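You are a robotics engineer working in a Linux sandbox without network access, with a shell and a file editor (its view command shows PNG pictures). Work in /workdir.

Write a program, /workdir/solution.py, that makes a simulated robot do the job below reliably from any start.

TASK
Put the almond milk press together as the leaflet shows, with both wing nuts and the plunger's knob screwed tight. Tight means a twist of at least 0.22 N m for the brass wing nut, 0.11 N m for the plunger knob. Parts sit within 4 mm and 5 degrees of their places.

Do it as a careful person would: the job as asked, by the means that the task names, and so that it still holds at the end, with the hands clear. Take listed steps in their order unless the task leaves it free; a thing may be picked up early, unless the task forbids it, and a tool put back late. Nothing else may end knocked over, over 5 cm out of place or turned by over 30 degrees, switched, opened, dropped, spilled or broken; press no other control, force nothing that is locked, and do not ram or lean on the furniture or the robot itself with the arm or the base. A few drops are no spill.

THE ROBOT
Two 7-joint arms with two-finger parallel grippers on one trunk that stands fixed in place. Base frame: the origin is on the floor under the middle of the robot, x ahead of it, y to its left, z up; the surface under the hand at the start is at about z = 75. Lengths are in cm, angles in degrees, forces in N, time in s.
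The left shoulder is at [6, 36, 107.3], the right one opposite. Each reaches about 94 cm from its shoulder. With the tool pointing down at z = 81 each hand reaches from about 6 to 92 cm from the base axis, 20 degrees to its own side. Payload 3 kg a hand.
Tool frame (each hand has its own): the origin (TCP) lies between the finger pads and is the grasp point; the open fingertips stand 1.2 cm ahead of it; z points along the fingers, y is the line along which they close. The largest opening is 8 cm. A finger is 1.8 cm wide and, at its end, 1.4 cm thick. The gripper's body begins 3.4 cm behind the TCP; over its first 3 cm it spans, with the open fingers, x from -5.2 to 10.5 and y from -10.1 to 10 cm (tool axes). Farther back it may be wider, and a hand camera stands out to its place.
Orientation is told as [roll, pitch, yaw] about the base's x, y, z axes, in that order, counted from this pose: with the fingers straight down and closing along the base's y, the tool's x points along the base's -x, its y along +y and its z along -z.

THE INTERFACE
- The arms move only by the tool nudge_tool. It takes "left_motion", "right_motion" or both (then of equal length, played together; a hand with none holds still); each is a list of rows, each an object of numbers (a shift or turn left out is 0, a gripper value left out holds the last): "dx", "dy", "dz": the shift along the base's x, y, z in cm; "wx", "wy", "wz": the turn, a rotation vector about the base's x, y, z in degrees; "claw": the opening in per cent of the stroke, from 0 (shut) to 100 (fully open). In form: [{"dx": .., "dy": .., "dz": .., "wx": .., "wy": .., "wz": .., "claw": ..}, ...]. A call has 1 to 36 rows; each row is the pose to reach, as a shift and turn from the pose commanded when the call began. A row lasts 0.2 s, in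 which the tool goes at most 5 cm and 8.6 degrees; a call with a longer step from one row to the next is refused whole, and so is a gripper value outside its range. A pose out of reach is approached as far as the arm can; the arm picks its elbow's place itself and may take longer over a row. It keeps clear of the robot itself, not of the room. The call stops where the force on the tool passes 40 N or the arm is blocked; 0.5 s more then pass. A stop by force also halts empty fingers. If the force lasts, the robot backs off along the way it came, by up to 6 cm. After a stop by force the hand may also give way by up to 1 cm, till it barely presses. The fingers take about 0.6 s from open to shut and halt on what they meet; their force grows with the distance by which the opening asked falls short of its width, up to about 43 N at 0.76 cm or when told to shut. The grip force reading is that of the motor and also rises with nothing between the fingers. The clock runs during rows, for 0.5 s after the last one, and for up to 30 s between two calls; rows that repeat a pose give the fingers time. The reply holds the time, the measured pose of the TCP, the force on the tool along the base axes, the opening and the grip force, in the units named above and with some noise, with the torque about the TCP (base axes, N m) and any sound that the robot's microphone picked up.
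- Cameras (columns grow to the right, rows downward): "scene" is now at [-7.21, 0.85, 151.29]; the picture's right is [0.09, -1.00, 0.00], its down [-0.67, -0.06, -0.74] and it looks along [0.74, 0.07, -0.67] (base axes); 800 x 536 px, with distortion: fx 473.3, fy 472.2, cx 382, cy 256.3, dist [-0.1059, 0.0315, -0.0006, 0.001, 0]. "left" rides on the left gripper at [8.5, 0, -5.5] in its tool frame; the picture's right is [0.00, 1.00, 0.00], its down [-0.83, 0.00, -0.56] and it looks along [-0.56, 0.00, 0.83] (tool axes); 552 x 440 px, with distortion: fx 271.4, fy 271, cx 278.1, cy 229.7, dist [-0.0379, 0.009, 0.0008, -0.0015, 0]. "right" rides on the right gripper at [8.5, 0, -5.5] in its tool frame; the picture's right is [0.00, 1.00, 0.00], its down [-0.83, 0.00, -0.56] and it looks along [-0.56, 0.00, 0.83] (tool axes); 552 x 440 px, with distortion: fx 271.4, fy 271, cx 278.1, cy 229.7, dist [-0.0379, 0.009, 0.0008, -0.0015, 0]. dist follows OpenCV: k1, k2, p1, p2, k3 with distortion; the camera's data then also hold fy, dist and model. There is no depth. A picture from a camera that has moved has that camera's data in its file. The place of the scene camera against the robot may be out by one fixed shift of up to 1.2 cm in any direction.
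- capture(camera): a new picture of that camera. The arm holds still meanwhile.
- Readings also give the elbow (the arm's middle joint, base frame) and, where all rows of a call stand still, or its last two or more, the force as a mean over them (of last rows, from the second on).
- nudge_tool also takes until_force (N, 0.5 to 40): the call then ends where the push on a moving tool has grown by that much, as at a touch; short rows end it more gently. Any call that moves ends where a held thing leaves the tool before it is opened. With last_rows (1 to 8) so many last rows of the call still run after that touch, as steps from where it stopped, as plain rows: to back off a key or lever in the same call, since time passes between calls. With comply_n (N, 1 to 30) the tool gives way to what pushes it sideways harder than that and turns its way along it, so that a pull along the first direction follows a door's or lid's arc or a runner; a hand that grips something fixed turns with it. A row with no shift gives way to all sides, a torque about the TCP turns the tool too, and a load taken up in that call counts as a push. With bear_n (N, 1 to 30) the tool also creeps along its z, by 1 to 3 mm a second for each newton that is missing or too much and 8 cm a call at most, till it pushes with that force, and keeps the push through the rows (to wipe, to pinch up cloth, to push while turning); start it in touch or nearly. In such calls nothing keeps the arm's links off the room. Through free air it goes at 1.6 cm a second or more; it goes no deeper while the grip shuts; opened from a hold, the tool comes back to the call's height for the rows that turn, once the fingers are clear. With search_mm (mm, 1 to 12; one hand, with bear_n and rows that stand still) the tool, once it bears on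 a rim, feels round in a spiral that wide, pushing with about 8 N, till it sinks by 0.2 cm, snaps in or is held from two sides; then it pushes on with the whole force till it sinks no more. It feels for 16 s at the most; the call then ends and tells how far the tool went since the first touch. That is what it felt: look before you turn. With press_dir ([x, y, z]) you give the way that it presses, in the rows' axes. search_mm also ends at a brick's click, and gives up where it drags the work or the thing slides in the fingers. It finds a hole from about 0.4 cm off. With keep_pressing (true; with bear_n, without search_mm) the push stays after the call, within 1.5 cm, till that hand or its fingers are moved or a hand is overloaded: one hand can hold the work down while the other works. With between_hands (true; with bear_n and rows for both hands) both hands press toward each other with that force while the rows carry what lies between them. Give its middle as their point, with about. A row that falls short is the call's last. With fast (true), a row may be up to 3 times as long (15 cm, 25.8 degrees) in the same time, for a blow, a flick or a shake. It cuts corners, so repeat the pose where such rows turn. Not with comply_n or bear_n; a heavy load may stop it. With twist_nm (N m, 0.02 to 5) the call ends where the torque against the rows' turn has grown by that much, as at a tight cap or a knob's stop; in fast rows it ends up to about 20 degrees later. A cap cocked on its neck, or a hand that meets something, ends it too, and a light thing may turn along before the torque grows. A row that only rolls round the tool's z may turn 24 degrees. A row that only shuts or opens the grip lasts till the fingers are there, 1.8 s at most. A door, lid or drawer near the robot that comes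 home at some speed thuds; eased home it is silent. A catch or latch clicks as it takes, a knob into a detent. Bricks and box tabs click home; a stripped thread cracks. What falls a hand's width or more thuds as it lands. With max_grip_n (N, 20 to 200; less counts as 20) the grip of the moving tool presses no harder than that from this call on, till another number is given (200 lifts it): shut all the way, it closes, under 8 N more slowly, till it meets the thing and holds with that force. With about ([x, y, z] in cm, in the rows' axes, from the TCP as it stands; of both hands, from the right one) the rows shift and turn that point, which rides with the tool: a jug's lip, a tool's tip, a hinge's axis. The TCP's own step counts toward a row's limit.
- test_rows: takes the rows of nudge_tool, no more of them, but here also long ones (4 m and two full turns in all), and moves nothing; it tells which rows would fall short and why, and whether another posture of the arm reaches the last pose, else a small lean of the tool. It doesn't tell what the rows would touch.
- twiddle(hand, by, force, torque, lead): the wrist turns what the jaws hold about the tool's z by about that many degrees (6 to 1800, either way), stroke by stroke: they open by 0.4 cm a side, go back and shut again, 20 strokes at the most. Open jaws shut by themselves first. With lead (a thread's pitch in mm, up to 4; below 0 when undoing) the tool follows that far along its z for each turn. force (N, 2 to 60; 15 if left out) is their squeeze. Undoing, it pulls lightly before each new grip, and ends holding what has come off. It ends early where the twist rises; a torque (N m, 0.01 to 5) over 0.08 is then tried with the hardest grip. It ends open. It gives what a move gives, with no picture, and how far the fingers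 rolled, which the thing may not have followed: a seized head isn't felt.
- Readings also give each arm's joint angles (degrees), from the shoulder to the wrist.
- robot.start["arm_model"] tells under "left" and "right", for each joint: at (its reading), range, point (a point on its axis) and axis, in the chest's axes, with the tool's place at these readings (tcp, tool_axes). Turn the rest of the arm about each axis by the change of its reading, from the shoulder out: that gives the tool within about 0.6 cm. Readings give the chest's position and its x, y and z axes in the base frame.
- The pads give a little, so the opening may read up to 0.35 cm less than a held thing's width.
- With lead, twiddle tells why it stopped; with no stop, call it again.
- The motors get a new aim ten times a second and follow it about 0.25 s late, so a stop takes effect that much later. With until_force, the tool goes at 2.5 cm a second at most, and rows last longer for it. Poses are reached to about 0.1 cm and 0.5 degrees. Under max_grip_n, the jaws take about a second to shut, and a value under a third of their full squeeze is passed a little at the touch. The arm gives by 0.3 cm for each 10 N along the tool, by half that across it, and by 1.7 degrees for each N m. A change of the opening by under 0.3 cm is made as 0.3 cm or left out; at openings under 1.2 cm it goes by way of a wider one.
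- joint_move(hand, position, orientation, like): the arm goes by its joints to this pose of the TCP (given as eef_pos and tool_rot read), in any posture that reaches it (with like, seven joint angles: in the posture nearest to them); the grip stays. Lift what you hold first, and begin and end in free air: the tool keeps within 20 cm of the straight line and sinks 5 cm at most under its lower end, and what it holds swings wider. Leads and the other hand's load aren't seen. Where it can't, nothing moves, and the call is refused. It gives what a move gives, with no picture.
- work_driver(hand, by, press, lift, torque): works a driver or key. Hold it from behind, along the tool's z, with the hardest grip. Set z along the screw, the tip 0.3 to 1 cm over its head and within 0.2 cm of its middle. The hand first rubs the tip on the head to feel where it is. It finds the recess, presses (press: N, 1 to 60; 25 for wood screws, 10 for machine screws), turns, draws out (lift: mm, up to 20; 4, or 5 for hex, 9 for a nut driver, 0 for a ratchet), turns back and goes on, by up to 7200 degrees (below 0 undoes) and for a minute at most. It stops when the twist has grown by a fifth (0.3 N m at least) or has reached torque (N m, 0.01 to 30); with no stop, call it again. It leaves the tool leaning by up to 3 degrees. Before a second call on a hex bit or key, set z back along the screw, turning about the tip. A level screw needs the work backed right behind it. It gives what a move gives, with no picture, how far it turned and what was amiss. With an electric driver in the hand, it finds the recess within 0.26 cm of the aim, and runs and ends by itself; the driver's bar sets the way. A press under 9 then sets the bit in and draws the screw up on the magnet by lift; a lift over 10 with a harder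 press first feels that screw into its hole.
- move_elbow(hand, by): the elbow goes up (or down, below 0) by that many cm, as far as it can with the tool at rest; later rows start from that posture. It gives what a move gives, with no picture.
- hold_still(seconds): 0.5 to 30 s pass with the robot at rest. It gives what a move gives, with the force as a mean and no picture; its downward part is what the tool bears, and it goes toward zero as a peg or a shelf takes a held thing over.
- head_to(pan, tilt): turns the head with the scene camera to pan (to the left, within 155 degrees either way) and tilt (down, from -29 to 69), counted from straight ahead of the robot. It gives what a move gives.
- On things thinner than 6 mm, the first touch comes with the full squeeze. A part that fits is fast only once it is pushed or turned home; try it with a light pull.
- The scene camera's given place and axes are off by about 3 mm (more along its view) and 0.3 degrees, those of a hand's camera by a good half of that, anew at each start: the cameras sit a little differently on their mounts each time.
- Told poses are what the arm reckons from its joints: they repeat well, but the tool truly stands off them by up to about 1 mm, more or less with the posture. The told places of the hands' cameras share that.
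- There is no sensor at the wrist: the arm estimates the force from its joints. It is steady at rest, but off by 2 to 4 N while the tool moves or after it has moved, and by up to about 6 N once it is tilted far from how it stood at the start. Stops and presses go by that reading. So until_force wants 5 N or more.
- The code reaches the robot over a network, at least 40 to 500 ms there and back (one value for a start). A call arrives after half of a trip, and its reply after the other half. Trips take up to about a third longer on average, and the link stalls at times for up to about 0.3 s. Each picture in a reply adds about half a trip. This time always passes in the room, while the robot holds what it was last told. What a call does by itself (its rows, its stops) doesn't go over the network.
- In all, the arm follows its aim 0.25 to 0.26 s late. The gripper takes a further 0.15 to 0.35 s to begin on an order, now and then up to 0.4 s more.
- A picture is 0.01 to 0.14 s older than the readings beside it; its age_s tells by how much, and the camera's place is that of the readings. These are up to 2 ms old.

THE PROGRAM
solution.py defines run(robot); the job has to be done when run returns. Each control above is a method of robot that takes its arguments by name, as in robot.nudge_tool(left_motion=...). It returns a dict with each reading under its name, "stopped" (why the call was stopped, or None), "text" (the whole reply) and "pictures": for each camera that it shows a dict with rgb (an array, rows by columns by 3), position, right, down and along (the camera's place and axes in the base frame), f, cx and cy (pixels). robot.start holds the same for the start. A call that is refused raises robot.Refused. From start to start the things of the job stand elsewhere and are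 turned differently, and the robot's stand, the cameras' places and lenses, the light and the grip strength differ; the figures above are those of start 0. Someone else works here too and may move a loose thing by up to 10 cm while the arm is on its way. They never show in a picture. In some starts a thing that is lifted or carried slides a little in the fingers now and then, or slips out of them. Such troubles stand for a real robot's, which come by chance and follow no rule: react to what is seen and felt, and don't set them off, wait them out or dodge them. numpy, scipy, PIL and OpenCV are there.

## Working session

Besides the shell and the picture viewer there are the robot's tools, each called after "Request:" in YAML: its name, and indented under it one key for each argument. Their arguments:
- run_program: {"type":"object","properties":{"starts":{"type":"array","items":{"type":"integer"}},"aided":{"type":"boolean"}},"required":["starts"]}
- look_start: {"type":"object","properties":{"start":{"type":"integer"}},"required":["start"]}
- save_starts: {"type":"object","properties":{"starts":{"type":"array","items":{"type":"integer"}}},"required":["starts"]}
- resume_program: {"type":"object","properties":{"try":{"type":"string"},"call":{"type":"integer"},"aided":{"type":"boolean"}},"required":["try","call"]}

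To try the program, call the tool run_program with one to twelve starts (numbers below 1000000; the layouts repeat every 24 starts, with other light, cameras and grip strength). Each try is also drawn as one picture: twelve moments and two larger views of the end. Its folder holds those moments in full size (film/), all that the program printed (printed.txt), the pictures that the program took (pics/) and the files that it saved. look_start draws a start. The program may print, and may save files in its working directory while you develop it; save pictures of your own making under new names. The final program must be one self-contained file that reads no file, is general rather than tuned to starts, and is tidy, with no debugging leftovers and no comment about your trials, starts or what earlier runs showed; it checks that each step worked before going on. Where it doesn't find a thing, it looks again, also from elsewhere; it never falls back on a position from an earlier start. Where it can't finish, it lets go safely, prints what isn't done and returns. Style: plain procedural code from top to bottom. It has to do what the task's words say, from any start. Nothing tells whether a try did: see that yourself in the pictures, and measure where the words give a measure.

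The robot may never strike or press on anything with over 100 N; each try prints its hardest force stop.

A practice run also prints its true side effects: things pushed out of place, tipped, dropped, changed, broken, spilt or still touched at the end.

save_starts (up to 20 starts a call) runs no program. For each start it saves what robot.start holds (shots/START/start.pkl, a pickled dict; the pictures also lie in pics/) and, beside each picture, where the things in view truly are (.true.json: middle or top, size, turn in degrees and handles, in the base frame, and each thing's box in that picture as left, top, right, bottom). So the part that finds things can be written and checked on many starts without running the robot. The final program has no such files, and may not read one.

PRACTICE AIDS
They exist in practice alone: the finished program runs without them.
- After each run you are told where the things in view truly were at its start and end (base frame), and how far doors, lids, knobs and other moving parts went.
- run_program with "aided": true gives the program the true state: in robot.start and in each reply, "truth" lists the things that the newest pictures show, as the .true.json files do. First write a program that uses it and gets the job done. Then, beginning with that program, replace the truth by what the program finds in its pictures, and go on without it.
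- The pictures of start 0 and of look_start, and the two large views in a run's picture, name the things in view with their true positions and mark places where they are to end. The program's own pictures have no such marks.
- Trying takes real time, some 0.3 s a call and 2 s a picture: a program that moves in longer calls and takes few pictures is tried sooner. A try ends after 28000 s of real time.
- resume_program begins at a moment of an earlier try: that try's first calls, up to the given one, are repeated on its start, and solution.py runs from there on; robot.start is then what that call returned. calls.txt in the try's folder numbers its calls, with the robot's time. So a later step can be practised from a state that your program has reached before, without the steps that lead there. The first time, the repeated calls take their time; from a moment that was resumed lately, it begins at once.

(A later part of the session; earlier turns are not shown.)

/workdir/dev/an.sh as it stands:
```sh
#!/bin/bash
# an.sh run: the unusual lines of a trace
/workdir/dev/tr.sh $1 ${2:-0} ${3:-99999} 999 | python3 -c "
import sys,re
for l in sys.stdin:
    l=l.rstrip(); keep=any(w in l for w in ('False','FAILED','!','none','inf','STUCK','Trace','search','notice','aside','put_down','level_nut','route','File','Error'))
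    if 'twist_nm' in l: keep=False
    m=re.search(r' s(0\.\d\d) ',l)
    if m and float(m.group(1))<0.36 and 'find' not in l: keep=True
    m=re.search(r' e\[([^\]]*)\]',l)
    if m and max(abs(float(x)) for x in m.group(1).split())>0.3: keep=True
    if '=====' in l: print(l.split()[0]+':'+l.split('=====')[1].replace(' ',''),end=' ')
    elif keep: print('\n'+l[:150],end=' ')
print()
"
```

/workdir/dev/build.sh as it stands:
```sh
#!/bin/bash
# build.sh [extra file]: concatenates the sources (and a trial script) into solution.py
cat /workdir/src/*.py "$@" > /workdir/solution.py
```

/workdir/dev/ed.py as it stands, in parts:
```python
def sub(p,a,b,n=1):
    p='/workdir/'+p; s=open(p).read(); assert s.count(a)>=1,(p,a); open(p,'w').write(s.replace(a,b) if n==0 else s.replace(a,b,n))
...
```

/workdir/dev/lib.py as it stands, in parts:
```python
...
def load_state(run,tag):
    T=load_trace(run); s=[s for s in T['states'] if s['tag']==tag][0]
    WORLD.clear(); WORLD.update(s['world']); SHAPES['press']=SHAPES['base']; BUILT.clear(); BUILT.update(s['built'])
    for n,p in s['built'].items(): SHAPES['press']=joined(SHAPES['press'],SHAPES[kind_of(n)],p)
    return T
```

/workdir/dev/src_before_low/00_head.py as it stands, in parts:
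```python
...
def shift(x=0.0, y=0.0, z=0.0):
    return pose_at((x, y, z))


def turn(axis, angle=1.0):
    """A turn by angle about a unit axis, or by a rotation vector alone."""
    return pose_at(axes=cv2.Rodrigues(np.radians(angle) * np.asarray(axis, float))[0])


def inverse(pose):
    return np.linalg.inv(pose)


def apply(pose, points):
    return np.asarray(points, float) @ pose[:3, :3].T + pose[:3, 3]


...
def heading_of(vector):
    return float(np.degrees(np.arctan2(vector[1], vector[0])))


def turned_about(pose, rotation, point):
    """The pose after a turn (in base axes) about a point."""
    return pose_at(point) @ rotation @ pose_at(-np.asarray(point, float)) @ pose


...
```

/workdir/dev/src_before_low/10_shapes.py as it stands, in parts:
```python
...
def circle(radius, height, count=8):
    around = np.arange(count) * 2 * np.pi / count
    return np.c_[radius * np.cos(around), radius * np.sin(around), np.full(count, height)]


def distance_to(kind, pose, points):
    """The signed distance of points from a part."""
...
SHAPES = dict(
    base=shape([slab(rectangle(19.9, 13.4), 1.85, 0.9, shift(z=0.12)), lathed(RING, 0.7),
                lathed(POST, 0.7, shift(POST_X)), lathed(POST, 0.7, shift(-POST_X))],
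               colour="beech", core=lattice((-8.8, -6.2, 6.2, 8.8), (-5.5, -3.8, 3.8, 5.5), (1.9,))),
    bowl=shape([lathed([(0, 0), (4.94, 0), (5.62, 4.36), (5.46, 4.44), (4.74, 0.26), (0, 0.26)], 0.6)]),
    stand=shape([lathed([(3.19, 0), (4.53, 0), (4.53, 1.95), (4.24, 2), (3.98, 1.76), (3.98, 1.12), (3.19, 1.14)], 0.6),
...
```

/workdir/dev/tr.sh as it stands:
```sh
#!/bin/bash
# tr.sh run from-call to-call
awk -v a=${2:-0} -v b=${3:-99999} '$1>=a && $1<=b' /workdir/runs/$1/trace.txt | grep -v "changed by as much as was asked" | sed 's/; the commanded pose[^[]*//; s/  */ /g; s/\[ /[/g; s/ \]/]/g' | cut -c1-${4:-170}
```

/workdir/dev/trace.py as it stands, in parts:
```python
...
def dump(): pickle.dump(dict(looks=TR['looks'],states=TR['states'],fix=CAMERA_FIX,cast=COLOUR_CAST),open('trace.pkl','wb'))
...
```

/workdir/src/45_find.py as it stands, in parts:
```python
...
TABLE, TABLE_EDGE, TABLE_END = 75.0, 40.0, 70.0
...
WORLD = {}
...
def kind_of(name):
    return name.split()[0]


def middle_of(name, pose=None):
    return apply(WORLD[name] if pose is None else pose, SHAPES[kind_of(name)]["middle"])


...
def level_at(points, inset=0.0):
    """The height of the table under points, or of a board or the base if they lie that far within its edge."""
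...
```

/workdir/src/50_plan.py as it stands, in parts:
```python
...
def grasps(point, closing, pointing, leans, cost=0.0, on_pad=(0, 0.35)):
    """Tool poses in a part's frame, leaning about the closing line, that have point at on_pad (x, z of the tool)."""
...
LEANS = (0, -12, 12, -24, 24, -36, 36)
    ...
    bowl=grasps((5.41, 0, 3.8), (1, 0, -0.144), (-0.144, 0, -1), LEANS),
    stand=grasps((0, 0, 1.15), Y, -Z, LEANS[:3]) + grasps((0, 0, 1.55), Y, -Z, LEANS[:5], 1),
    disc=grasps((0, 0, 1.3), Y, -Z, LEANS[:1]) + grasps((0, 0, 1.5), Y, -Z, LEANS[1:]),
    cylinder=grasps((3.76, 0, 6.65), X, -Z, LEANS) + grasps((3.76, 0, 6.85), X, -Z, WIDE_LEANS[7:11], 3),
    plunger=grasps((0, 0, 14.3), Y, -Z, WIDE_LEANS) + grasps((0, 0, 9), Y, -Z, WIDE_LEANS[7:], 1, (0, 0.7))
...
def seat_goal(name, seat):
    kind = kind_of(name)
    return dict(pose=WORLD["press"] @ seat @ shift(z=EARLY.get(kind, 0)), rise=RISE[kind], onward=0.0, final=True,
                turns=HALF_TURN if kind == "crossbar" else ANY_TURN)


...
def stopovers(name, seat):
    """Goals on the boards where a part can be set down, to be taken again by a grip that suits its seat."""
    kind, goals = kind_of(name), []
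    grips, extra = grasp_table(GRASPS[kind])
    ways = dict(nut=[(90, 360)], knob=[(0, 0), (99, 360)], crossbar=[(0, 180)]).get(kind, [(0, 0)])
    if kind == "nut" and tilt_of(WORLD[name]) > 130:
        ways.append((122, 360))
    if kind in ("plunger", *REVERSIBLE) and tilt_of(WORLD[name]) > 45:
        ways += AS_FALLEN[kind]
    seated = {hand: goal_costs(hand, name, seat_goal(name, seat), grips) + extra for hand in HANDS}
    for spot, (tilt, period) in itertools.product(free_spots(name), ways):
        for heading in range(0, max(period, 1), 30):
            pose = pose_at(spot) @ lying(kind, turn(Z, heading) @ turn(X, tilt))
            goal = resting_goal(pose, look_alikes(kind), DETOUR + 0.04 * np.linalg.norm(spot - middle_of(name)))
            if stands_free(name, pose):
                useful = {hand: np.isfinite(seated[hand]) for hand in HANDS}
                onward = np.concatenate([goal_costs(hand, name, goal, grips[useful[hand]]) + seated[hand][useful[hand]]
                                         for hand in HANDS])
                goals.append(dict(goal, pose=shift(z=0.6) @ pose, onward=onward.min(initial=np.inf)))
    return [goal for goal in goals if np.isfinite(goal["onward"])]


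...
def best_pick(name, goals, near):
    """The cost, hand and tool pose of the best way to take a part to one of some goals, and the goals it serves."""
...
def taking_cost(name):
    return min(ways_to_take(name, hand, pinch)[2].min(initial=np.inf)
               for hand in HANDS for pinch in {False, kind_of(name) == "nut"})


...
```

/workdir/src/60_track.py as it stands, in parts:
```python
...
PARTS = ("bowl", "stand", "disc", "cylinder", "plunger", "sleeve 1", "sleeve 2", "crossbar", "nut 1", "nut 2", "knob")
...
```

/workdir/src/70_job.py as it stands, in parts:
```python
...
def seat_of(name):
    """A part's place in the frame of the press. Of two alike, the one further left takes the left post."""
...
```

```bash
cd /workdir; nproc; ls dev; ls runs | grep -E "^03[3-6]" | tr '\n' ' '; cat src/45_find.py | sed -n 1,231p
```

```text
2
an.sh
base.py
build.sh
e1.py
e2.py
e3.py
e4.py
e5.py
ed.py
geo.py
lib.py
mk.sh
one.py
ortho.py
solution_033.py
src_before_low
t1.py
t10.py
t11.py
t12.py
t13.py
t14.py
t15.py
t16.py
t2.py
t3.py
t4.py
t5.py
t6.py
t7.py
t8.py
t9.py
tr.sh
trace.py
truth.py
tt.py
x0.py
x1.py
x2.py
x3.py
x4.py
033_start34 033_start35 033_start36 034_start32 034_start36 034_start37 034_start38 034_start39 034_start42 034_start44 034_start47 035_start40 035_start41 035_start48 035_start49 035_start50 035_start51 035_start52 035_start53 035_start54 035_start55 035_start57 035_start67 036_start49 036_start53 036_start54 036_start56 036_start58 036_start59 036_start60 036_start61 036_start62 036_start63 036_start64 036_start65 

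# ---------------------------------------------------------------- finding things on the table

# The table's height, and how far its near edge and its ends lie from the foot of the leaflet.
TABLE, TABLE_EDGE, TABLE_END = 75.0, 40.0, 70.0
EDGE_WAYS = 8

# The pose of each thing that has been found, by name; a name begins with the thing's kind.
WORLD = {}

# The part in the hand: its name, the hand, and its pose in the tool's frame.
LOAD = {}

# How each kind may lie: its tilts about its own x, and the turn after which it looks the same.
AS_LAID_OUT = dict(crossbar=[(0, 180)], nut=[(90, 360), (122, 360)], knob=[(0, 0), (180, 0), (99, 360)])
AS_FALLEN = dict(bowl=[(180, 0)], stand=[(180, 0)], disc=[(158, 360)], cylinder=[(90, 180)],
                 plunger=[(102, 360)], sleeve=[(90, 180)], crossbar=[(90, 180)],
                 nut=[(0, 180), (65, 360), (140, 360), (180, 180)])
ON_THE_TABLE = ("press", "board", "leaflet")
PLATFORMS = dict(board=(14, 14.5, BOARD_TOP), press=(9.95, 6.7, 2.0))
TIPS = np.array([np.eye(4)] + [turn(axis, angle) for angle in range(2, 17, 2) for axis in circle(1, 0, 16)])


def kind_of(name):
    return name.split()[0]


def middle_of(name, pose=None):
    return apply(WORLD[name] if pose is None else pose, SHAPES[kind_of(name)]["middle"])


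def things_near(point, reach, skip=()):
    """The kinds and poses of the things round a point, and of what is in the hand."""
    return [(kind_of(name), pose) for name, pose in WORLD.items() if name not in skip and kind_of(name) != "board"
            and (name == LOAD.get("name") or np.linalg.norm(middle_of(name) - point) < reach + SHAPES[kind_of(name)]["radius"])]


def level_at(points, inset=0.0):
    """The height of the table under points, or of a board or the base if they lie that far within its edge."""
    level = np.full(np.shape(points)[:-1], TABLE)
    for name in WORLD:
        if kind_of(name) in PLATFORMS:
            *reach, height = PLATFORMS[kind_of(name)]
            level[np.all(np.abs(apply(inverse(WORLD[name]), points)[..., :2]) + inset < reach, -1)] = TABLE + height
    return level


def lying(kind, axes):
    """The pose with these axes in which a part rests on the plane z = 0, its middle over the origin."""
    x, y, _ = apply(axes, SHAPES[kind]["middle"])
    return shift(-x, -y, -apply(axes, SHAPES[kind]["edges"][:, :3])[:, 2].min()) @ axes


def settled(kind, pose):
    """The pose at rest nearest to a pose: level, or tipped over a board's edge."""
    points, middle = apply(pose, SHAPES[kind]["edges"][:, :3]), middle_of(kind, pose)
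    tipped = carried(TIPS, points[points[:, 2] < points[:, 2].min() + 2.2] - middle) + middle
    lifts = (level_at(tipped) - tipped[..., 2]).max(1)
    return shift(z=lifts.min()) @ turned_about(pose, TIPS[lifts.argmin()], middle)


def resting_poses(kind, fallen):
    step = min(20, 65 / SHAPES[kind]["radius"])
    if kind in ON_THE_TABLE:
        return [turn(Z, heading) for heading in np.arange(*(-15, 15) if kind == "leaflet" else (0, 180), step)]
    ways = AS_LAID_OUT.get(kind, [(0, 0)]) + (AS_FALLEN.get(kind, []) if fallen else [])
    poses = [lying(kind, turn(Z, heading) @ turn(X, tilt))
             for tilt, period in ways for heading in np.arange(0, max(period, 1), step)]
    if kind in ("plunger", "cylinder"):
        poses += [lying(kind, turn(Z, heading) @ turn(X, 9)) for heading in range(0, 360, 45)]
    return poses


def search_maps(view):
    """Pictures without distortion: one of the edges for each way they may run, one for each colour, and the mask."""
    if "maps" not in view:
        by_x, by_y = (cv2.Sobel(view["tones"], -1, *order, scale=0.125) for order in ((1, 0), (0, 1)))
        doubled = np.sum(by_x ** 2 - by_y ** 2 + 2j * by_x * by_y, -1)
        edges = doubled / (np.sum(by_x ** 2 + by_y ** 2, -1) + 0.03 ** 2)
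        maps = []
        for way in range(EDGE_WAYS):
            along = np.real(edges * np.exp(-2j * np.pi * way / EDGE_WAYS)).astype(np.float32)
            along = cv2.GaussianBlur(cv2.dilate(np.maximum(2 * along - np.abs(edges), 0), np.ones((3, 3))), (0, 0), 0.8)
            maps.append(along - 0.6 * cv2.GaussianBlur(along, (0, 0), 6))
        maps += [colour_match(view["hues"], colour) for colour in COLOURS] + [1]
        lens = np.diag(np.r_[view["focal"], 1]) + np.outer(np.r_[view["centre"], 0], Z)
        table = cv2.initUndistortRectifyMap(lens, view["dist"], None, lens, view["free"].shape[::-1], cv2.CV_32FC1)
        view["maps"] = np.array([cv2.remap(np.float32(layer * view["free"]), *table, cv2.INTER_LINEAR) for layer in maps])
        view["maps"][:, [0, -1]] = view["maps"][:, :, [0, -1]] = 0
    return view["maps"]


def read_maps(view, places, points, layers):
    """What the maps hold at points set off from each of some places, and whether the view shows them."""
    maps = search_maps(view)
    local = np.float32(apply(view["inverse"], places))[:, None] + np.float32(points @ view["pose"][:3, :3])
    pixels = local[..., :2] / np.maximum(local[..., 2:], 1) * np.float32(view["focal"]) + np.float32(view["centre"] + 0.5)
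    columns, rows = (np.clip(pixels[..., axis], 0, maps.shape[2 - axis] - 1).astype(int) for axis in (0, 1))
    return maps[layers, rows, columns], maps[-1, rows, columns]


def views_of(point, views, count):
    """The nearest views that have a point in their picture."""
    showing = [view for view in views if np.all(np.abs(to_pixels(view, point) / view["centre"] - 1) < 0.97)]
    return sorted(showing, key=lambda view: np.linalg.norm(view["pose"][:3, 3] - point))[:count]


def colour_at(kind, places, points, views):
    layer = EDGE_WAYS + list(COLOURS).index(SHAPES[kind]["colour"])
    match, seen = np.sum([read_maps(view, places, points, layer) for view in views], (0, 3))
    return match / (seen + 0.3)


def edges_at(kind, places, pose, views):
    totals = np.zeros((2, len(places)))
    placed = pose_at(places.mean(0)) @ pose
    for view in views:
        edges = seen_edges(kind, placed, view, masked=False)
        if len(edges):
            edges = edges[np.linspace(0, len(edges) - 1, 70).astype(int)]
            across = edge_pixels(view, placed, edges)[2]
            ways = np.round(np.arctan2(across[:, 1], across[:, 0]) / np.pi * EDGE_WAYS).astype(int) % EDGE_WAYS
            totals += np.sum(read_maps(view, places, apply(pose, edges[:, :3]), ways), 2)
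    return totals[0] / (totals[1] + 20)


def likely_poses(kind, views, area, fallen, count):
    """Tries the part at every place of an area (two corners) in every way it may lie; gives the best few poses."""
    form, poses, found = SHAPES[kind], resting_poses(kind, fallen), []
    step, side = (0.6, 18) if kind in ON_THE_TABLE else (0.4, 12)
    for x, y in itertools.product(*(np.arange(low, high - step, side) for low, high in zip(*area))):
        places = lattice(np.arange(x, min(x + side, area[1][0]), step), np.arange(y, min(y + side, area[1][1]), step), (0,))
        places[:, 2] = TABLE if kind in ON_THE_TABLE else level_at(places)
        near = views_of(places.mean(0), views, 4) or views[-1:]
        if kind not in ON_THE_TABLE:
            back, side_of, _ = apply(inverse(WORLD["leaflet"]), places).T
            places = places[(back > -TABLE_EDGE - 1) & (np.abs(side_of) < TABLE_END) & ((back < 0) | (np.abs(side_of) > 21))]
        if form["colour"] and kind not in ON_THE_TABLE:
            middles = np.unique(np.round([apply(pose, form["core"].mean(0)) * Z for pose in poses]), axis=0)
            places = places[np.max([colour_at(kind, places, middle[None], near) for middle in middles], 0) > 0.15]
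        for pose in poses if len(places) else ():
            colour = colour_at(kind, places, apply(pose, form["core"]), near) if form["colour"] else np.ones(len(places))
            coloured = colour > max(0.3, 0.7 * colour.max())
            if coloured.any():
                scores = edges_at(kind, places[coloured], pose, near) * colour[coloured]
                found += [(scores[index], pose_at(places[coloured][index]) @ pose) for index in np.argsort(-scores)[:12]]
    best = []
    for _, pose in sorted(found, key=lambda entry: -entry[0]):
        alike = [other for other in best
                 if np.linalg.norm(middle_of(kind, other) - middle_of(kind, pose)) < min(0.6 * form["radius"], 3)]
        if len(alike) < (6 if kind == "nut" else 3) and all(np.linalg.norm(turn_between(other, pose)) > 25 for other in alike):
            best.append(pose)
        if len(best) == count:
            break
    return best


def fit_among(name, pose, views, slack, reaches=(4, 2.5, 1.5)):
    """Fits a thing with the others in the way; gives its pose and its score."""
    return fit(kind_of(name), pose, views, things_near(middle_of(name, pose), 15, [name]), reaches, slack)


def best_of(results):
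    return max(results, key=lambda result: result[1])


def with_colour(name, pose, score, views):
    """A fit, its score lowered if the colour is wrong."""
    others = things_near(middle_of(name, pose), 15, [name])
    return pose, score * min(1.0, 0.4 + colour_score(kind_of(name), pose, views, others))


def fit_at_rest(name, pose, views):
    """Fits a thing that lies on the table or a board, or on the edge of one."""
    kind = kind_of(name)
    if kind in ON_THE_TABLE:
        return fit_among(name, pose, views, (0.5, 0.5, 0.003, 0.02, 0.02, 3), (6, 4, 2.5, 1.5))
    if kind == "nut":
        pose, score = fit_among(name, pose, views, (1, 1, 0.08, 10, 10, 20), (4, 2.5, 2, 1.5))
    else:
        pose, score = fit_among(name, pose, views, (1, 1, 0.03, 2, 2, 20))
        rest = settled(kind, pose)
        if np.linalg.norm(turn_between(rest, pose)) > 2.5 or abs(rest[2, 3] - pose[2, 3]) > 0.1:
            pose, score = best_of([(pose, score), fit_among(name, rest, views, (1, 1, 0.03, 2, 2, 20))])
    return with_colour(name, pose, score, views)


def fit_leaning(name, pose, views):
    """Fits a thing that may have fallen onto another."""
    middle, leans = middle_of(name, pose), [(0.3, 22), (0.4, 40)] if kind_of(name) == "nut" else [(0.8, 10)]
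    starts = [shift(z=lift) @ turned_about(pose, turn(axis, angle), middle) for lift, angle in leans for axis in circle(1, 0, 8)]
    pose, score = best_of([fit_among(name, start, views, (1, 1, 1, 12, 12, 20), (10, 7, 4, 2.5, 1.5)) for start in [pose, *starts]])
    points = apply(pose, SHAPES[kind_of(name)]["edges"][:, :3])
    return with_colour(name, pose, score * (-0.4 < np.min(points[:, 2] - level_at(points, 0.8)) < 2.2), views)


def share_shown(name, pose, view):
    """How much of a thing's outline and creases a view would show."""
    kind = kind_of(name)
    shown = seen_edges(kind, pose, view, things_near(middle_of(name, pose), 30, [name]))
    return len(shown) / max(len(seen_edges(kind, pose, view, masked=False)), 1)


def stands_free(name, pose):
    """Whether a thing at this pose would be clear of all others."""
    points = apply(pose, SHAPES[kind_of(name)]["edges"][::5, :3])
    return all(np.mean(distance_to(kind_of(other), WORLD[other], points) < 0.2) < 0.12 for other in WORLD
               if other != name and (kind_of(other) == "board") == (kind_of(name) == "board"))


def around(point, reach):
    return np.subtract(point[:2], reach), np.add(point[:2], reach)


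def find(name, views, area, fallen=False):
    """The best pose for a thing in an area, and its score."""
    kind, results = kind_of(name), [(None, 0.0, [])]
    for pose in likely_poses(kind, views, area, fallen, 12 if kind == "nut" else 9):
        near = views_of(middle_of(kind, pose) * (1, 1, 0) + TABLE * Z, views, 4) or views[-1:]
        for heading in range(0, 180, 20) if kind == "stand" and stands_free(name, pose) else (0,):
            result = fit_at_rest(name, pose @ turn(Z, heading), near)
            if stands_free(name, result[0]) and max(share_shown(name, result[0], view) for view in near) > 0.35:
                results.append((*result, near))
    pose, score, near = best_of(results)
    if near:
        pose, score = best_of([(pose, score), fit_at_rest(name, pose, near)])
    if near and fallen and score < 0.6 and kind not in ON_THE_TABLE:
        leaning = fit_leaning(name, pose, near)
        pose, score = leaning if leaning[1] > score + 0.08 else (pose, score)
    return pose, score
```

```bash
cd /workdir; cat > dev/sweep.py <<'E'
exec(open('/workdir/dev/lib.py').read())
import os
kinds=sys.argv[1].split(','); n=int(sys.argv[2]); out=sys.argv[3]
runs={}
for r in sorted(os.listdir('/workdir/runs')):
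    if r[:3] in ('034','035','036') and os.path.exists(f'/workdir/runs/{r}/trace.pkl'):
        T=pickle.load(open(f'/workdir/runs/{r}/trace.pkl','rb'))
        if len(T['states'])>=14: runs[int(r.split('start')[1])%24]=r
print(len(runs),'layouts')
rng=np.random.default_rng(1); bad=[]; tot={}
for lay,r in sorted(runs.items()):
    for name in PARTS:
        if kind_of(name) not in kinds: continue
        load_state(r,name); k=kind_of(name); p0=WORLD[name].copy(); m=middle_of(name)
        if k=='sleeve': continue
        done=0
        for tries in range(300):
            if done==n: break
            a=rng.uniform(0,2*np.pi); d=rng.uniform(3,10)
            p=shift(d*np.cos(a),d*np.sin(a))@turned_about(p0,turn(Z,rng.uniform(-40,40)),m)
            pts=apply(p,SHAPES[k]['edges'][::3,:3]); lv=level_at(pts)
            if lv.max()!=lv.min() or lv.max()>76.5: continue
            p=shift(z=lv.max()-pts[:,2].min())@p; pts=apply(p,SHAPES[k]['edges'][::3,:3])
            if min(distance_to(kind_of(o),WORLD[o],pts).min() for o in WORLD if o!=name and not (kind_of(o)=='board' and lv.max()>75.5))<1.0: continue
            if apply(inverse(WORLD['leaflet']),pts)[:,0].min()<-TABLE_EDGE+0.5 or apply(inverse(WORLD['leaflet']),pts)[:,0].max()>0: continue
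            WORLD[name]=p; done+=1; seat=seat_of(name)
            c=best_pick(name,[seat_goal(name,seat)],{})[0]; c2=c
            if np.isinf(c): c2=best_pick(name,stopovers(name,seat),{})[0]
            t=tot.setdefault(k,[0,0,0]); t[0]+=1; t[1]+=np.isinf(c); t[2]+=np.isinf(c2)
            if np.isinf(c2):
                bad.append((r,name,p)); print(r,name,'from',m[:2].round(),'to',middle_of(name).round(1),'rel',(middle_of(name)-middle_of('press'))[:2].round(1),'h',round(heading_of(p[:3,0])),flush=True)
print(tot); pickle.dump(bad,open(out,'wb'))
E
export OMP_NUM_THREADS=1; (timeout 560 python3 dev/sweep.py bowl,stand,disc,cylinder 10 /tmp/bad1.pkl > /tmp/s1.txt 2>&1 &  timeout 560 python3 dev/sweep.py plunger,crossbar,nut,knob 8 /tmp/bad2.pkl > /tmp/s2.txt 2>&1; wait); cat /tmp/s1.txt /tmp/s2.txt
```

```text
22 layouts
035_start54 stand from [55.  4.] to [56.5 -2.4 76. ] rel [-13.4  -2.3] h 91
036_start56 stand from [66. 27.] to [74.8 29.4 77.1] rel [ 0.1 24.3] h -5
036_start56 stand from [66. 27.] to [74.7 28.4 77.1] rel [-0.1 23.4] h -11
{'bowl': [220, np.int64(0), np.int64(0)], 'stand': [220, np.int64(8), np.int64(3)], 'disc': [220, np.int64(0), np.int64(0)], 'cylinder': [217, np.int64(0), np.int64(0)]}
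```

```bash
cd /workdir; cat dev/ed.py; cat > dev/e1.py <<'E'
from ed import *
sub('50_plan','''    stand=grasps((0, 0, 1.15), Y, -Z, LEANS[:3]) + grasps((0, 0, 1.55), Y, -Z, LEANS[:5], 1),
''','''    stand=grasps((0, 0, 1.15), Y, -Z, LEANS[:3]) + grasps((0, 0, 1.55), Y, -Z, LEANS[:5], 1)
    + [grasp for out in circle(1, 0, 16)[:8] for grasp in grasps(4.25 * out + 2.1 * Z, out, -Z, LEANS[:1], 3)],
''')
sub('50_plan','crossbar=[(0, 180)]).get(kind, [(0, 0)])','crossbar=[(0, 180)], stand=[(0, 180)]).get(kind, [(0, 0)])')
E
cd dev; python3 e1.py; cd ..; cat > dev/t16.py <<'E'
exec(open('/workdir/dev/lib.py').read())
bad=pickle.load(open(sys.argv[1],'rb'))
if 'bad1' in sys.argv[1]: bad.append(('036_start54','stand',shift(56.8,-3,75)@turn(Z,122)))
for r,name,p in bad:
    load_state(r,name); WORLD[name]=p; seat=seat_of(name); t=time.time()
    c=best_pick(name,[seat_goal(name,seat)],{})[0]; g=stopovers(name,seat); c2=best_pick(name,g,{})
    print(r,name,middle_of(name).round(1),c,c2[0],c2[1],None if c2[1] is None else (c2[2][:3,3].round(1),c2[2][:3,1].round(2)),len(g),'take',taking_cost(name),round(time.time()-t,1))
    if np.isinf(c2[0]): print({n:middle_of(n).round(1).tolist() for n in WORLD if np.linalg.norm(middle_of(n)-middle_of(name))<18})
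E
export OMP_NUM_THREADS=1; (timeout 1500 python3 -u dev/sweep.py plunger,crossbar,nut,knob 6 /tmp/bad2.pkl > /tmp/s2.txt 2>&1 &) ; python3 dev/t16.py /tmp/bad1.pkl
```

```text
def sub(p,a,b,n=1):
    p='/workdir/'+p; s=open(p).read(); assert s.count(a)>=1,(p,a); open(p,'w').write(s.replace(a,b) if n==0 else s.replace(a,b,n))
def between(p,a,b,new):
    p='/workdir/'+p; s=open(p).read(); i=s.index(a); j=s.index(b,i) if b else len(s); open(p,'w').write(s[:i]+new+s[j:])
035_start54 stand [56.5 -2.4 76. ] inf inf None None 3 take inf 0.7
{'press': [69.9, -0.1, 84.1], 'stand': [56.5, -2.4, 76.0]}
036_start56 stand [74.8 29.4 77.1] inf inf None None 2 take inf 0.4
{'board 1': [73.3, 34.3, 75.4], 'sleeve 2': [76.4, 37.9, 82.4], 'crossbar': [73.3, 45.4, 76.7], 'stand': [74.8, 29.4, 77.1], 'nut 2': [82.5, 37.3, 76.7]}
036_start56 stand [74.7 28.4 77.1] inf inf None None 2 take inf 0.4
{'board 1': [73.3, 34.3, 75.4], 'sleeve 2': [76.4, 37.9, 82.4], 'crossbar': [73.3, 45.4, 76.7], 'stand': [74.7, 28.4, 77.1], 'nut 2': [82.5, 37.3, 76.7]}
036_start54 stand [56.8 -3.  76. ] inf inf None None 3 take inf 0.6
{'press': [69.8, -0.1, 84.1], 'stand': [56.8, -3.0, 76.0]}Traceback (most recent call last):
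  File "/workdir/dev/e1.py", line 2, in <module>
    sub('50_plan','''    stand=grasps((0, 0, 1.15), Y, -Z, LEANS[:3]) + grasps((0, 0, 1.55), Y, -Z, LEANS[:5], 1),
    ~~~^^^^^^^^^^^^^^^^^^^^^^^^^^^^^^^^^^^^^^^^^^^^^^^^^^^^^^^^^^^^^^^^^^^^^^^^^^^^^^^^^^^^^^^^^^^^^^^^^^^^^^^^^^^
    ''','''    stand=grasps((0, 0, 1.15), Y, -Z, LEANS[:3]) + grasps((0, 0, 1.55), Y, -Z, LEANS[:5], 1)
    ^^^^^^^^^^^^^^^^^^^^^^^^^^^^^^^^^^^^^^^^^^^^^^^^^^^^^^^^^^^^^^^^^^^^^^^^^^^^^^^^^^^^^^^^^^^^^^^^^^^
        + [grasp for out in circle(1, 0, 16)[:8] for grasp in grasps(4.25 * out + 2.1 * Z, out, -Z, LEANS[:1], 3)],
        ^^^^^^^^^^^^^^^^^^^^^^^^^^^^^^^^^^^^^^^^^^^^^^^^^^^^^^^^^^^^^^^^^^^^^^^^^^^^^^^^^^^^^^^^^^^^^^^^^^^^^^^^^^^
    ''')
    ^^^^
  File "/workdir/dev/ed.py", line 2, in sub
    p='/workdir/'+p; s=open(p).read(); assert s.count(a)>=1,(p,a); open(p,'w').write(s.replace(a,b) if n==0 else s.replace(a,b,n))
                       ~~~~^^^
FileNotFoundError: [Errno 2] No such file or directory: '/workdir/50_plan'
```

```bash
cd /workdir; sed -i "s#'50_plan'#'src/50_plan.py'#" dev/e1.py; cd dev; python3 e1.py; cd ..; export OMP_NUM_THREADS=1; python3 dev/t16.py /tmp/bad1.pkl; sed -n 1,200p src/40_robot.py
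```

```text
035_start54 stand [56.5 -2.4 76. ] inf 10.55277379306184 right (array([56.4,  1.8, 77.5]), array([-0.02,  1.  , -0.01])) 23 take 3.0000816435979862 3.4
036_start56 stand [74.8 29.4 77.1] inf 10.068745383210597 left (array([70.8, 28.1, 78.5]), array([0.95, 0.3 , 0.02])) 16 take 3.0007710773976597 1.8
036_start56 stand [74.7 28.4 77.1] inf 10.034535130012554 left (array([70.5, 27.5, 78.5]), array([0.98, 0.2 , 0.02])) 16 take 3.0007710773976597 1.9
036_start54 stand [56.8 -3.  76. ] inf 10.514797718117268 right (array([54.5,  0.6, 77.4]), array([-0.53,  0.85,  0.  ])) 23 take 3.0000000000000004 3.4


# ---------------------------------------------------------------- driving the robot

CAMERA_MOUNT = shift(8.5, 0, -5.5) @ turn(Y, -34.24) @ turn(Z, 90)
PAD_EDGES = [((0.96, 4.15, 0.91), (0.96, 4.8, 0.91)), ((0.96, 4.883, 0.8), (0.96, 4.883, -0.35)),
             ((0.76, 4.8, -0.556), (-0.54, 4.8, -0.556)), ((-0.49, 4.15, -0.725), (-0.49, 4.65, -0.725))]
SHAPES["pads"] = dict(shape([], [edge_rows(spread(np.multiply(a, mirror), np.multiply(b, mirror), 0.07),
                                           unit(np.subtract(b, a) * mirror), X, X, True)
                                 for a, b in PAD_EDGES for mirror in ((1, 1, 1), (1, -1, 1))]),
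                      middle=CAMERA_MOUNT[:3, 3], radius=0)

LIGHT_GRIP, FULL_GRIP = 20, 200

# The latest readings, and what has been measured about the cameras and the pose readings.
READING = {}
CAMERA_FIX = {}
COLOUR_CAST = {}
READING_BIAS = {}


def command(robot, name, **arguments):
    reply = getattr(robot, name)(**arguments)
    READING.update(reply)
    if "left the tool" in (reply["stopped"] or ""):
        READING.update(robot.hold_still(seconds=1.5))
    return reply


def read_pose(hand):
    axes = Rotation.from_euler("xyz", READING[hand + "_tool_rot"], degrees=True).as_matrix()
    return pose_at(READING[hand + "_eef_pos"], axes) @ DOWN


def offset_between(a, b):
    return np.r_[b[:3, 3] - a[:3, 3], turn_between(a, b)]


def offset_by(pose, offset):
    return shift(*offset[:3]) @ turned_about(pose, turn(offset[3:]), pose[:3, 3])


def tool_pose(hand):
    """The tool's pose in the frame that the hand's camera reports in."""
    return offset_by(read_pose(hand), np.mean(READING_BIAS[hand][-6:], 0))


def opening_of(hand):
    return READING[hand + "_grip_width"]


def camera_pose(picture):
    axes = np.array([picture["right"], picture["down"], picture["along"]], float).T
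    return pose_at(picture["position"], Rotation.from_matrix(axes).as_matrix())


def calibrate_hand_camera(hand, picture):
    """Finds how the camera sits on its mount from where it sees the open fingers' pads."""
    view = make_view(picture, CAMERA_MOUNT)
    pads, score = np.eye(4), 0.0
    for start in sorted(lattice(*[np.linspace(-0.6, 0.6, 7)] * 3), key=np.linalg.norm):
        found = fit("pads", pose_at(start), [view], slack=(0.3, 0.3, 0.3, 0.17, 0.17, 0.17), anchor=np.eye(4))
        pads, score = found if found[1] > score else (pads, score)
        if score > 0.8:
            break
    CAMERA_FIX[hand] = inverse(pads) @ CAMERA_MOUNT
    COLOUR_CAST[hand] = colour_cast(picture["rgb"])


def hand_view(hand, picture, opening):
    tool = camera_pose(picture) @ inverse(CAMERA_MOUNT)
    view = dict(make_view(picture, tool @ CAMERA_FIX[hand], COLOUR_CAST[hand]), tool=tool)
    pad = itertools.product((-0.95, 0.95), (-0.05, 1.5), (-0.65, 1.25))
    stem = itertools.product((-1.1, 1.1), (0.6, 2.6), (-3.4, -2.0))
    neck = itertools.product((-1.0, 1.0), (0.8, 1.5), (-0.6,))
    for block in (np.array(list(pad)), np.array([*stem, *neck])):
        for side in (1, -1):
            corners = to_pixels(view, apply(tool, (block + (0, opening / 2, 0)) * (1, side, 1)))
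            cv2.fillConvexPoly(view["free"], cv2.convexHull(corners.astype(np.int32)), 0)
    view["free"] = cv2.erode(view["free"], np.ones((3, 3), np.uint8))
    return view


def look(robot, hand):
    picture = robot.capture(camera=hand)["pictures"][hand]
    view = hand_view(hand, picture, opening_of(hand))
    READING_BIAS[hand].append(offset_between(read_pose(hand), view["tool"]))
    return view


def line_between(a, b, step=3.0, turn_step=7.0, wind=0):
    """Poses from a (left out) to b; wind adds whole turns about the tool's z."""
    swing = aligning(a[:3, 2], b[:3, 2])
    roll = turn_between(np.eye(4), inverse(swing @ a) @ b)[2] + 360 * wind
    swing = turn_between(np.eye(4), swing)
    travel = b[:3, 3] - a[:3, 3]
    count = int(np.ceil(max(np.linalg.norm(travel) / step, np.hypot(np.linalg.norm(swing), roll) / turn_step, 1)))
    return [pose_at(a[:3, 3] + part * travel, (turn(swing, part) @ a @ turn(Z, roll * part))[:3, :3])
            for part in np.arange(1, count + 1) / count]


def row_of(offset):
    return dict(zip(("dx", "dy", "dz", "wx", "wy", "wz"), map(float, offset)))


def rows_for(start, poses, opening=None):
    rows = [row_of(offset_between(start, pose)) for pose in poses]
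    if opening is not None:
        rows = [dict(row, claw=float(np.clip(100 * opening / FULL_OPENING, 0, 100))) for row in rows]
    return rows


def follow(robot, hand, poses, opening=None, **options):
    """Plays a path; gives the reason if it was stopped."""
    start = tool_pose(hand)
    for first in range(0, len(poses), 22):
        piece = poses[first:first + 22]
        stopped = command(robot, "nudge_tool", **{hand + "_motion": rows_for(start, piece, opening)}, **options)["stopped"]
        if stopped:
            return stopped
        start = piece[-1]
    return None


def move(robot, hand, target, step=3.0, opening=None, **options):
    return follow(robot, hand, line_between(tool_pose(hand), target, step), opening, **options)


def is_near(a, b, distance, angle):
    offset = offset_between(a, b)
    return np.linalg.norm(offset[:3]) < distance and np.linalg.norm(offset[3:]) < angle


def move_exactly(robot, hand, target):
    """Moves, and makes up for what the arm fell short; tells whether it got there."""
    for _ in range(3):
        if is_near(tool_pose(hand), target, 0.035, 0.2):
            break
        if move(robot, hand, target, 2.0):
            return False
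    return is_near(tool_pose(hand), target, 0.2, 1.0)


def feel_down(robot, hand, depth, step=0.3, force=6):
    """Lowers the tool by depth, or till it meets something; gives how far it fell short."""
    start = tool_pose(hand)
    nearly, there = shift(z=-max(depth - 0.7, 0)) @ start, shift(z=-depth) @ start
    follow(robot, hand, line_between(start, nearly, step) + line_between(nearly, there, min(step, 0.12)), until_force=force)
    return depth - (start[2, 3] - tool_pose(hand)[2, 3])


def rise(robot, hand, height, step=1.5):
    return move(robot, hand, shift(z=height) @ tool_pose(hand), step)


def set_jaws(robot, hand, opening, **options):
    command(robot, "nudge_tool", **{hand + "_motion": rows_for(np.eye(4), [np.eye(4)] * 2, opening)}, **options)
    return opening_of(hand)
```

```bash
cd /workdir; cat src/80_screw.py src/90_run.py; cat /tmp/s2.txt
```

```text
# ---------------------------------------------------------------- screwing

PITCH = 0.125

# How far nuts and knob go down as they are screwed on.
SCREWED = dict(nut=0.75, knob=0.8)

FORK, FORK_HEIGHT, NUT_STROKE, STROKE_SINK, NUT_TORQUE = 2.1, 1.6, 205, 0.06, 0.44
KNOB_HEIGHT, KNOB_STROKE, KNOB_TORQUE = 2.9, 250, 0.12


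def roll_rows(angle, row_angle, sink=0.0):
    count = int(np.ceil(abs(angle) / row_angle))
    return [{"wz": angle * part, "dz": -sink * part} for part in map(float, np.arange(1, count + 1) / count)]


def roll(robot, hand, angle, row_angle, sink=0.0, **options):
    """Turns the downward tool, clockwise if angle is below 0; tells whether it was stopped."""
    return bool(command(robot, "nudge_tool", **{hand + "_motion": roll_rows(angle, row_angle, sink)}, **options)["stopped"])


def twist_of(hand):
    return READING[hand + "_moment"][2]


def turn_left(hand, end):
    """How far the tool has yet to turn clockwise to the heading of a pose."""
    return (heading_of(tool_pose(hand)[:3, 0]) - heading_of(end[:3, 0]) + 60) % 360 - 60


def thread_left(name):
    """How far a nut or the knob stands above its height when screwed down."""
    return WORLD[name][2, 3] - (TABLE + SEAT_HEIGHT[kind_of(name)] - SCREWED[kind_of(name)])


def measure_on_press(robot, hand, name, seat):
    """Measures a nut or the knob on its thread, if need be from a second side; tells whether it is there."""
    kind = kind_of(name)
    starts = [shift(z=-depth) @ seat @ turn(Z, heading) for depth in np.linspace(0, SCREWED[kind], 3)
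              for heading in range(0, 180 if kind == "nut" else 1, 20)]
    slack = (0.04, 0.04, 0.3, 3, 3, 20) if kind == "nut" else (0.1, 0.1, 0.3, 3, 3, 20)
    for angle in (0, 70):
        if angle:
            roll(robot, hand, angle, 22)
        view = look(robot, hand)
        notice_changes(view, [name])
        locate_press(view)
        pose, score = best_of([fit_among(name, WORLD["press"] @ start, [view], slack, (10, 6, 4, 2.5, 1.5)) for start in starts])
        if angle:
            roll(robot, hand, -angle, 22)
        if score > SEEN + 0.1 * (not angle):
            WORLD[name] = pose
            return True
    return False


def wings_resist(hand):
    """Whether the wings press the fork apart, as they do once the nut is down."""
    return READING[hand + "_gripper_force"] > 5


def pull_nut_tight(robot, hand, idle, twists):
    """Turns on in small steps, as single torque readings are rough; tells whether the nut holds against it.

    The readings are added to idle or to twists. If the wings resist for long without the torque being reached,
    the base is turning on the table.
    """
    slack = 0
    while slack < 8:
        slack = 0 if wings_resist(hand) else slack + 1
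        (idle if slack else twists).append(twist_of(hand))
        if len(twists) > 10 or (len(twists) > 2 and np.mean(sorted(twists)[-3:]) - np.mean(idle[-8:]) > NUT_TORQUE):
            return True
        roll(robot, hand, -2, 1)
    return False


def nut_stroke(robot, hand, end, loose, idle, twists):
    """Turns the fork to the heading of a pose, step by step unless the nut is loose; tells whether it came tight."""
    for _ in range(20):
        angle = turn_left(hand, end) if loose else min(turn_left(hand, end), 14)
        if angle < 5:
            break
        stopped = roll(robot, hand, -angle, 23 if loose else 7, STROKE_SINK * angle / NUT_STROKE, twist_nm=0.45)
        loose = False
        if not stopped and not wings_resist(hand):
            idle.append(twist_of(hand))
        elif pull_nut_tight(robot, hand, idle, twists):
            return True
    return False


def turn_nut(robot, hand, name, middle):
    """Turns a nut with the nearly shut fingers as a fork round its wings, till it is tight; tells whether it is."""
    end = turned_about(middle, turn(Z, -NUT_STROKE / 2), middle[:3, 3])
    wings = (heading_of(WORLD[name][:3, 0]) - heading_of(middle[:3, 0]) + 90) % 180 - 90
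    roll(robot, hand, wings, 22)
    above = turned_about(middle, turn(Z, wings), middle[:3, 3])
    if not move_exactly(robot, hand, above) or feel_down(robot, hand, PEEK, 0.5) > 0.3:
        return False
    set_jaws(robot, hand, FORK, max_grip_n=FULL_GRIP)
    idle, twists = [twist_of(hand)], []
    loose_strokes = (min(thread_left(name), SCREWED["nut"]) - 0.2) / STROKE_SINK
    for stroke in range(20):
        tight = nut_stroke(robot, hand, end, stroke < loose_strokes - 0.5, idle, twists)
        if tight:
            break
        rows = roll_rows(NUT_STROKE - turn_left(hand, end), 23)
        command(robot, "nudge_tool", **{hand + "_motion": [{"claw": 62}, *rows, dict(rows[-1], claw=100 * FORK / FULL_OPENING)]})
    roll(robot, hand, 25, 8)
    return tight


def turn_knob(robot, hand, name, middle):
    """Turns the knob while pressing on it, so that the plunger holds against it; tells whether it is tight."""
    roll(robot, hand, KNOB_STROKE / 2, 22)
    start = turned_about(middle, turn(Z, KNOB_STROKE / 2), middle[:3, 3])
    if not move_exactly(robot, hand, start) or feel_down(robot, hand, PEEK, 0.5) > 0.3:
        return False
    lowest, idle, held = start[2, 3] - PEEK - SCREWED["knob"], [], 0
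    height = max(lowest, WORLD[name][2, 3] + KNOB_HEIGHT)
    for _ in range(20):
        if set_jaws(robot, hand, 0, max_grip_n=FULL_GRIP) < 3.4:
            return False
        idle.append(twist_of(hand))
        push = float(np.clip(0.7 * READING[hand + "_gripper_force"], 16, 20))
        height = max(lowest, height - PITCH * KNOB_STROKE / 360)
        if height > lowest + 0.05:
            roll(robot, hand, -KNOB_STROKE, 12, bear_n=16)
        else:
            twists, steps = [], [(KNOB_STROKE - 28 - 130 * held, 12)] + [(4, 4)] * 7
            for number, (angle, row_angle) in enumerate(steps, 1):
                roll(robot, hand, -angle, row_angle, bear_n=push, keep_pressing=number < len(steps))
                twists.append(twist_of(hand))
            held = held + 1 if np.mean(twists) - np.mean(idle) > KNOB_TORQUE else 0
            if held == 2:
                return True
        set_jaws(robot, hand, 5.4)
        idle.append(twist_of(hand))
        # After pressing, the arm still aims lower than it stands, so it is lifted as it turns back.
        rows = roll_rows((heading_of(start[:3, 0]) - heading_of(tool_pose(hand)[:3, 0]) + 60) % 360 - 60, 23)
        command(robot, "nudge_tool", **{hand + "_motion": [dict(row, dz=1.5) for row in [{}, *rows]]})
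        move(robot, hand, at_height(start, height))
    return False


def screw_on(robot, name, seat):
    """Screws a nut or the knob down from where it was put on; tells whether it is down and tight."""
    kind = kind_of(name)
    over = seat[:3, 3] + (PEEK + (FORK_HEIGHT if kind == "nut" else KNOB_HEIGHT)) * Z
    for _ in range(3):
        hand = turning_hand(apply(WORLD["press"], over))[0]
        if not travel(robot, hand, stroke_middle(hand, apply(WORLD["press"], over)), OPENING[kind]):
            continue
        if not measure_on_press(robot, hand, name, seat):
            return False
        middle = stroke_middle(hand, apply(WORLD["press"], over))
        if not is_near(tool_pose(hand), middle, 1, 20) or not move_exactly(robot, hand, middle):
            continue
        tight = (turn_nut if kind == "nut" else turn_knob)(robot, hand, name, middle)
        set_jaws(robot, hand, OPENING[kind])
        move_exactly(robot, hand, at_height(tool_pose(hand), middle[2, 3]))
        if not measure_on_press(robot, hand, name, seat):
            return False
        if tight and thread_left(name) < 0.3:
            return True
    raise Stuck(f"the {name} could not be screwed tight")


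# ---------------------------------------------------------------- the job

def wake_up(robot):
    """Measures the hands' cameras; gives the views of the start."""
    for table in (WORLD, BUILT, LOAD, MISSES):
        table.clear()
    SHAPES["press"] = SHAPES["base"]
    READING.update(robot.start)
    views = []
    for hand in HANDS:
        picture = robot.start["pictures"][hand]
        calibrate_hand_camera(hand, picture)
        views.append(hand_view(hand, picture, opening_of(hand)))
        READING_BIAS[hand] = [offset_between(read_pose(hand), views[-1]["tool"])]
    return views


def clear_hands(robot):
    """Sets down what is still held, and takes both hands away from the table."""
    if still_held():
        put_down(robot)
    for hand in HANDS if "leaflet" in WORLD else ():
        if not is_near(tool_pose(hand), PARKED[hand], 5, 20):
            travel(robot, hand, PARKED[hand])


def run(robot):
    try:
        find_everything(robot, wake_up(robot))
        make_room(robot)
        for name in PARTS:
            if name in PARTS[:PARTS.index("crossbar") + 1]:
                clear_ahead(robot)
            build_in(robot, name)
        print("The press is put together.")
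    except (Stuck, robot.Refused) as reason:
        print(f"Stopped: {reason}. Not done: {', '.join(name for name in PARTS if name not in BUILT)}.")
    clear_hands(robot)
22 layouts
```

```bash
cd /workdir; dev/build.sh dev/trace.py; for r in 53 61 64; do echo "== $r"; dev/an.sh 036_start$r | cut -c1-170; done
```

```text
== 53
12:bowl 37:stand 59:disc 85:cylinder 106:plunger 130:sleeve1 152:sleeve2 177:crossbar 202:nut1 329:nut2 
 329 562.0 best_pick nut 2 cost inf - goals 1 
 335 593.2 locate True s0.31 nut 2@[48.5 13.6 76.1] t64 e[0.03 0.04 -0.08] T64 
 342 607.4 ! right {} stopped in row 3 (right hand): the held thing left the tool[] F [0.8, 1.2, 1.6] z 79.37 
 343 612.5 ! joints nudge_tool right [-115.6 52.4 133.5 144.6 -34.8 79. 13.5] [2.09, -58.0, 131.12] 
 347 621.6 ! joints joint_move right [0.1 10.7 -0.1 90.1 0. 79.1 -0.3] [19.99, -36.0, 136.8] 
 355 633.4 search -> None 
 492 858.6 notice_changes ['press'] 492:knob 
== 61
12:bowl 
 18 58.3 locate False s0.06 bowl@[80.9 17.1 78.2] t1 e[6.63 -3.18 0.04] T0 
 24 69.8 search -> None 
 35 90.2 measure_load True s0.34 w0.40 bowl@[74.2 20.2 82.1] t1 e[0.07 -0.1 -0.04] T1 grip [0.06 5.02 2.77 0. 0.16 -0.99] 47:stand 73:disc 96:cylinder 119:plunger 142:sle
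 214 448.9 ! left {} stopped in row 12 (left hand): the held thing left the tool['heard: thud'] F [0.4, 0.8, 0.8] z 97.7 
 214 448.9 cross_over FAILED at left [66.6 19.1 97.6] slant 0 span 55 swing -1 bend 54 roll -34 for left [62.7 -1.5 100.6] slant 0 span 61 swing -0 be 
 214 448.9 hover -> False 
 220 457.7 search -> None 
 243 505.3 ! left {'bear_n': 10, 'search_mm': 3, 'press_dir': [0, 0, -1]} stopped in row 3 (left hand): it sank and bears again, or is held from two s 248:nut1 
 248 513.6 best_pick nut 1 cost inf - goals 1 
 252 533.5 best_pick nut 1 cost inf - goals 1 
 259 550.3 best_goal final False left [61.4 15.6 79.5] slant 21 span 57 swing 14 bend 57 roll -74 
 264 563.8 set_aside -> None 414:nut2 
 414 843.0 best_pick nut 2 cost inf - goals 1 
 421 870.8 locate True s0.34 nut 2@[58.4 -49.4 75.8] t88 e[0.08 -0.1 -0.05] T88 
 421 870.8 best_pick nut 2 cost inf - goals 1 
 428 887.0 best_goal final False right [61.5 -27.5 79.4] slant 24 span 46 swing 49 bend 21 roll -48 
 434 903.7 set_aside -> None 
 436 909.6 notice_changes ['nut 2'] 
 457 956.7 ! right {'bear_n': 10, 'search_mm': 3, 'press_dir': [0, 0, -1]} stopped in row 3 (right hand): it sank and bears again, or is held from two 
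 564 1172.8 ! right {} stopped in row 2 (right hand): the held thing left the tool[] F [-3.1, 0.9, 1.2] z 93.54 573:knob 
 595 1266.0 ! right {'bear_n': 10, 'search_mm': 3, 'press_dir': [0, 0, -1]} [] F [-0.4, -0.2, 6.4] z 98.29 
== 64
12:bowl 
 18 52.6 locate True s0.45 bowl@[86.8 6.1 78.2] t1 e[0.01 0.32 -0.02] T0 37:stand 63:disc 86:cylinder 
 102 181.9 locate_press True s0.35 press@[75.2 -14. 84.1] t0 e[-0.14 0.24 0.06] T0 yaw 93.3 109:plunger 
 122 212.8 ! right {} stopped in row 11 (right hand): the held thing left the tool['heard: thud'] F [-0.1, 0.8, -0.6] z 111.65 
 122 212.8 cross_over FAILED at right [73.2 -32.6 111.6] slant 0 span 64 swing -0 bend 76 roll 9 for right [75.1 -13.9 103.7] slant 0 span 66 swing 0  
 122 212.8 hover -> False 
 144 242.6 search -> None 
 150 283.0 locate True s0.59 plunger@[62.1 -20.3 77.1] t101 e[0.05 0.47 0.04] T102 
 157 295.8 best_goal final False left [65.3 5.7 86.5] slant 90 span 65 swing 77 bend 102 roll -41 
 162 311.1 set_aside -> None 189:sleeve1 
 202 383.6 ! left {} stopped in row 5 (left hand): the held thing left the tool[] F [1.4, 0.1, 0.1] z 91.73 
 208 390.7 search -> None 
 232 428.9 locate_press True s0.61 press@[75.2 -13.9 84.1] t0 e[-0.13 0.31 0.06] T0 yaw 93.4 232:sleeve2 260:crossbar 
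 276 510.8 ! left {} stopped in row 12 (left hand): the held thing left the tool['heard: thud'] F [0.1, 0.1, 0.7] z 100.45 
 276 510.8 cross_over FAILED at left [62.8 9.7 100.4] slant 9 span 53 swing -7 bend 46 roll -30 for left [66.7 -6.4 100.3] slant 12 span 64 swing -12  
 276 510.8 hover -> False 
 282 517.9 search -> None 
 285 529.6 ! joints nudge_tool right [-111.4 -46.4 129.6 60.6 22.9 82.2 -110.5] [21.59, -13.6, 125.31] 
 288 539.1 ! joints joint_move right [-4.9 10.6 5.5 90.3 -1.3 79.1 -137.4] [19.92, -36.37, 136.81] 
 312 592.5 ! right {'bear_n': 10, 'search_mm': 3, 'press_dir': [0, 0, -1]} [] F [-4.0, -2.9, 7.2] z 91.45 316:nut1 483:nut2 
 483 830.6 best_pick nut 2 cost inf - goals 1 
 487 849.8 best_pick nut 2 cost inf - goals 1 
 494 866.2 best_goal final False right [73.5 -38.1 78.9] slant 13 span 56 swing -12 bend 22 roll 39 
 499 877.3 set_aside -> None 
 551 975.2 pull_nut_tight -> False 
 637 1105.6 pull_nut_tight -> False 657:knob 
```

Request:
run_program:
  starts: [54]
  aided: true

```text
start 54: the program ran to its end; ended at 1128 s after 645 calls; force stops 0; side effects: none; picture: runs/037_start54/film.png
truly, at the start (base frame, cm): press base middle [70.0, 0.0, 84.0], turned -90.0 degrees; milk bowl middle [75.6, 22.7, 78.2], turned -90.0 degrees; white sieve stand middle [55.4, 4.1, 76.0], turned 122.0 degrees; sieve disc middle [56.1, -39.3, 76.8], turned 148.0 degrees; perforated cylinder middle [82.2, -10.7, 78.7], turned -5.0 degrees; plunger middle [79.4, -34.0, 84.4], turned -44.0 degrees; walnut crossbar middle [68.8, 40.5, 76.8], turned 0.0 degrees; black spacer sleeve middle [71.8, 33.0, 82.4], turned -90.0 degrees; black spacer sleeve middle [68.3, -30.0, 82.4], turned -90.0 degrees; plunger knob middle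 [68.5, -39.7, 77.8], turned 23.0 degrees; brass wing nut middle [52.8, 38.8, 75.7], turned -58.0 degrees; brass wing nut middle [51.3, -22.9, 75.8], turned -74.0 degrees; drying board middle [68.8, 29.5, 76.5], turned -90.0 degrees; drying board middle [68.8, -29.5, 76.5], turned -90.0 degrees
truly, at the end (base frame, cm): press base middle [70.0, 0.0, 84.0], turned -89.0 degrees; milk bowl middle [69.9, 0.1, 79.4], turned -120.0 degrees; white sieve stand middle [70.0, 0.2, 78.6], turned 116.0 degrees; perforated cylinder middle [70.0, 0.2, 82.7], turned 28.0 degrees; plunger middle [70.0, 0.2, 87.4], turned -5.0 degrees; walnut crossbar middle [69.9, 0.1, 90.8], turned -89.0 degrees; black spacer sleeve middle [69.9, 7.8, 83.6], turned 32.0 degrees; black spacer sleeve middle [70.0, -7.7, 83.6], turned -126.0 degrees; plunger knob middle [70.0, 0.2, 96.4], turned 72.0 degrees; brass wing nut middle [69.9, 7.8, 92.6], turned -39.0 degrees; brass wing nut middle [70.0, -7.8, 92.6], turned 36.0 degrees
The press is put together.
```

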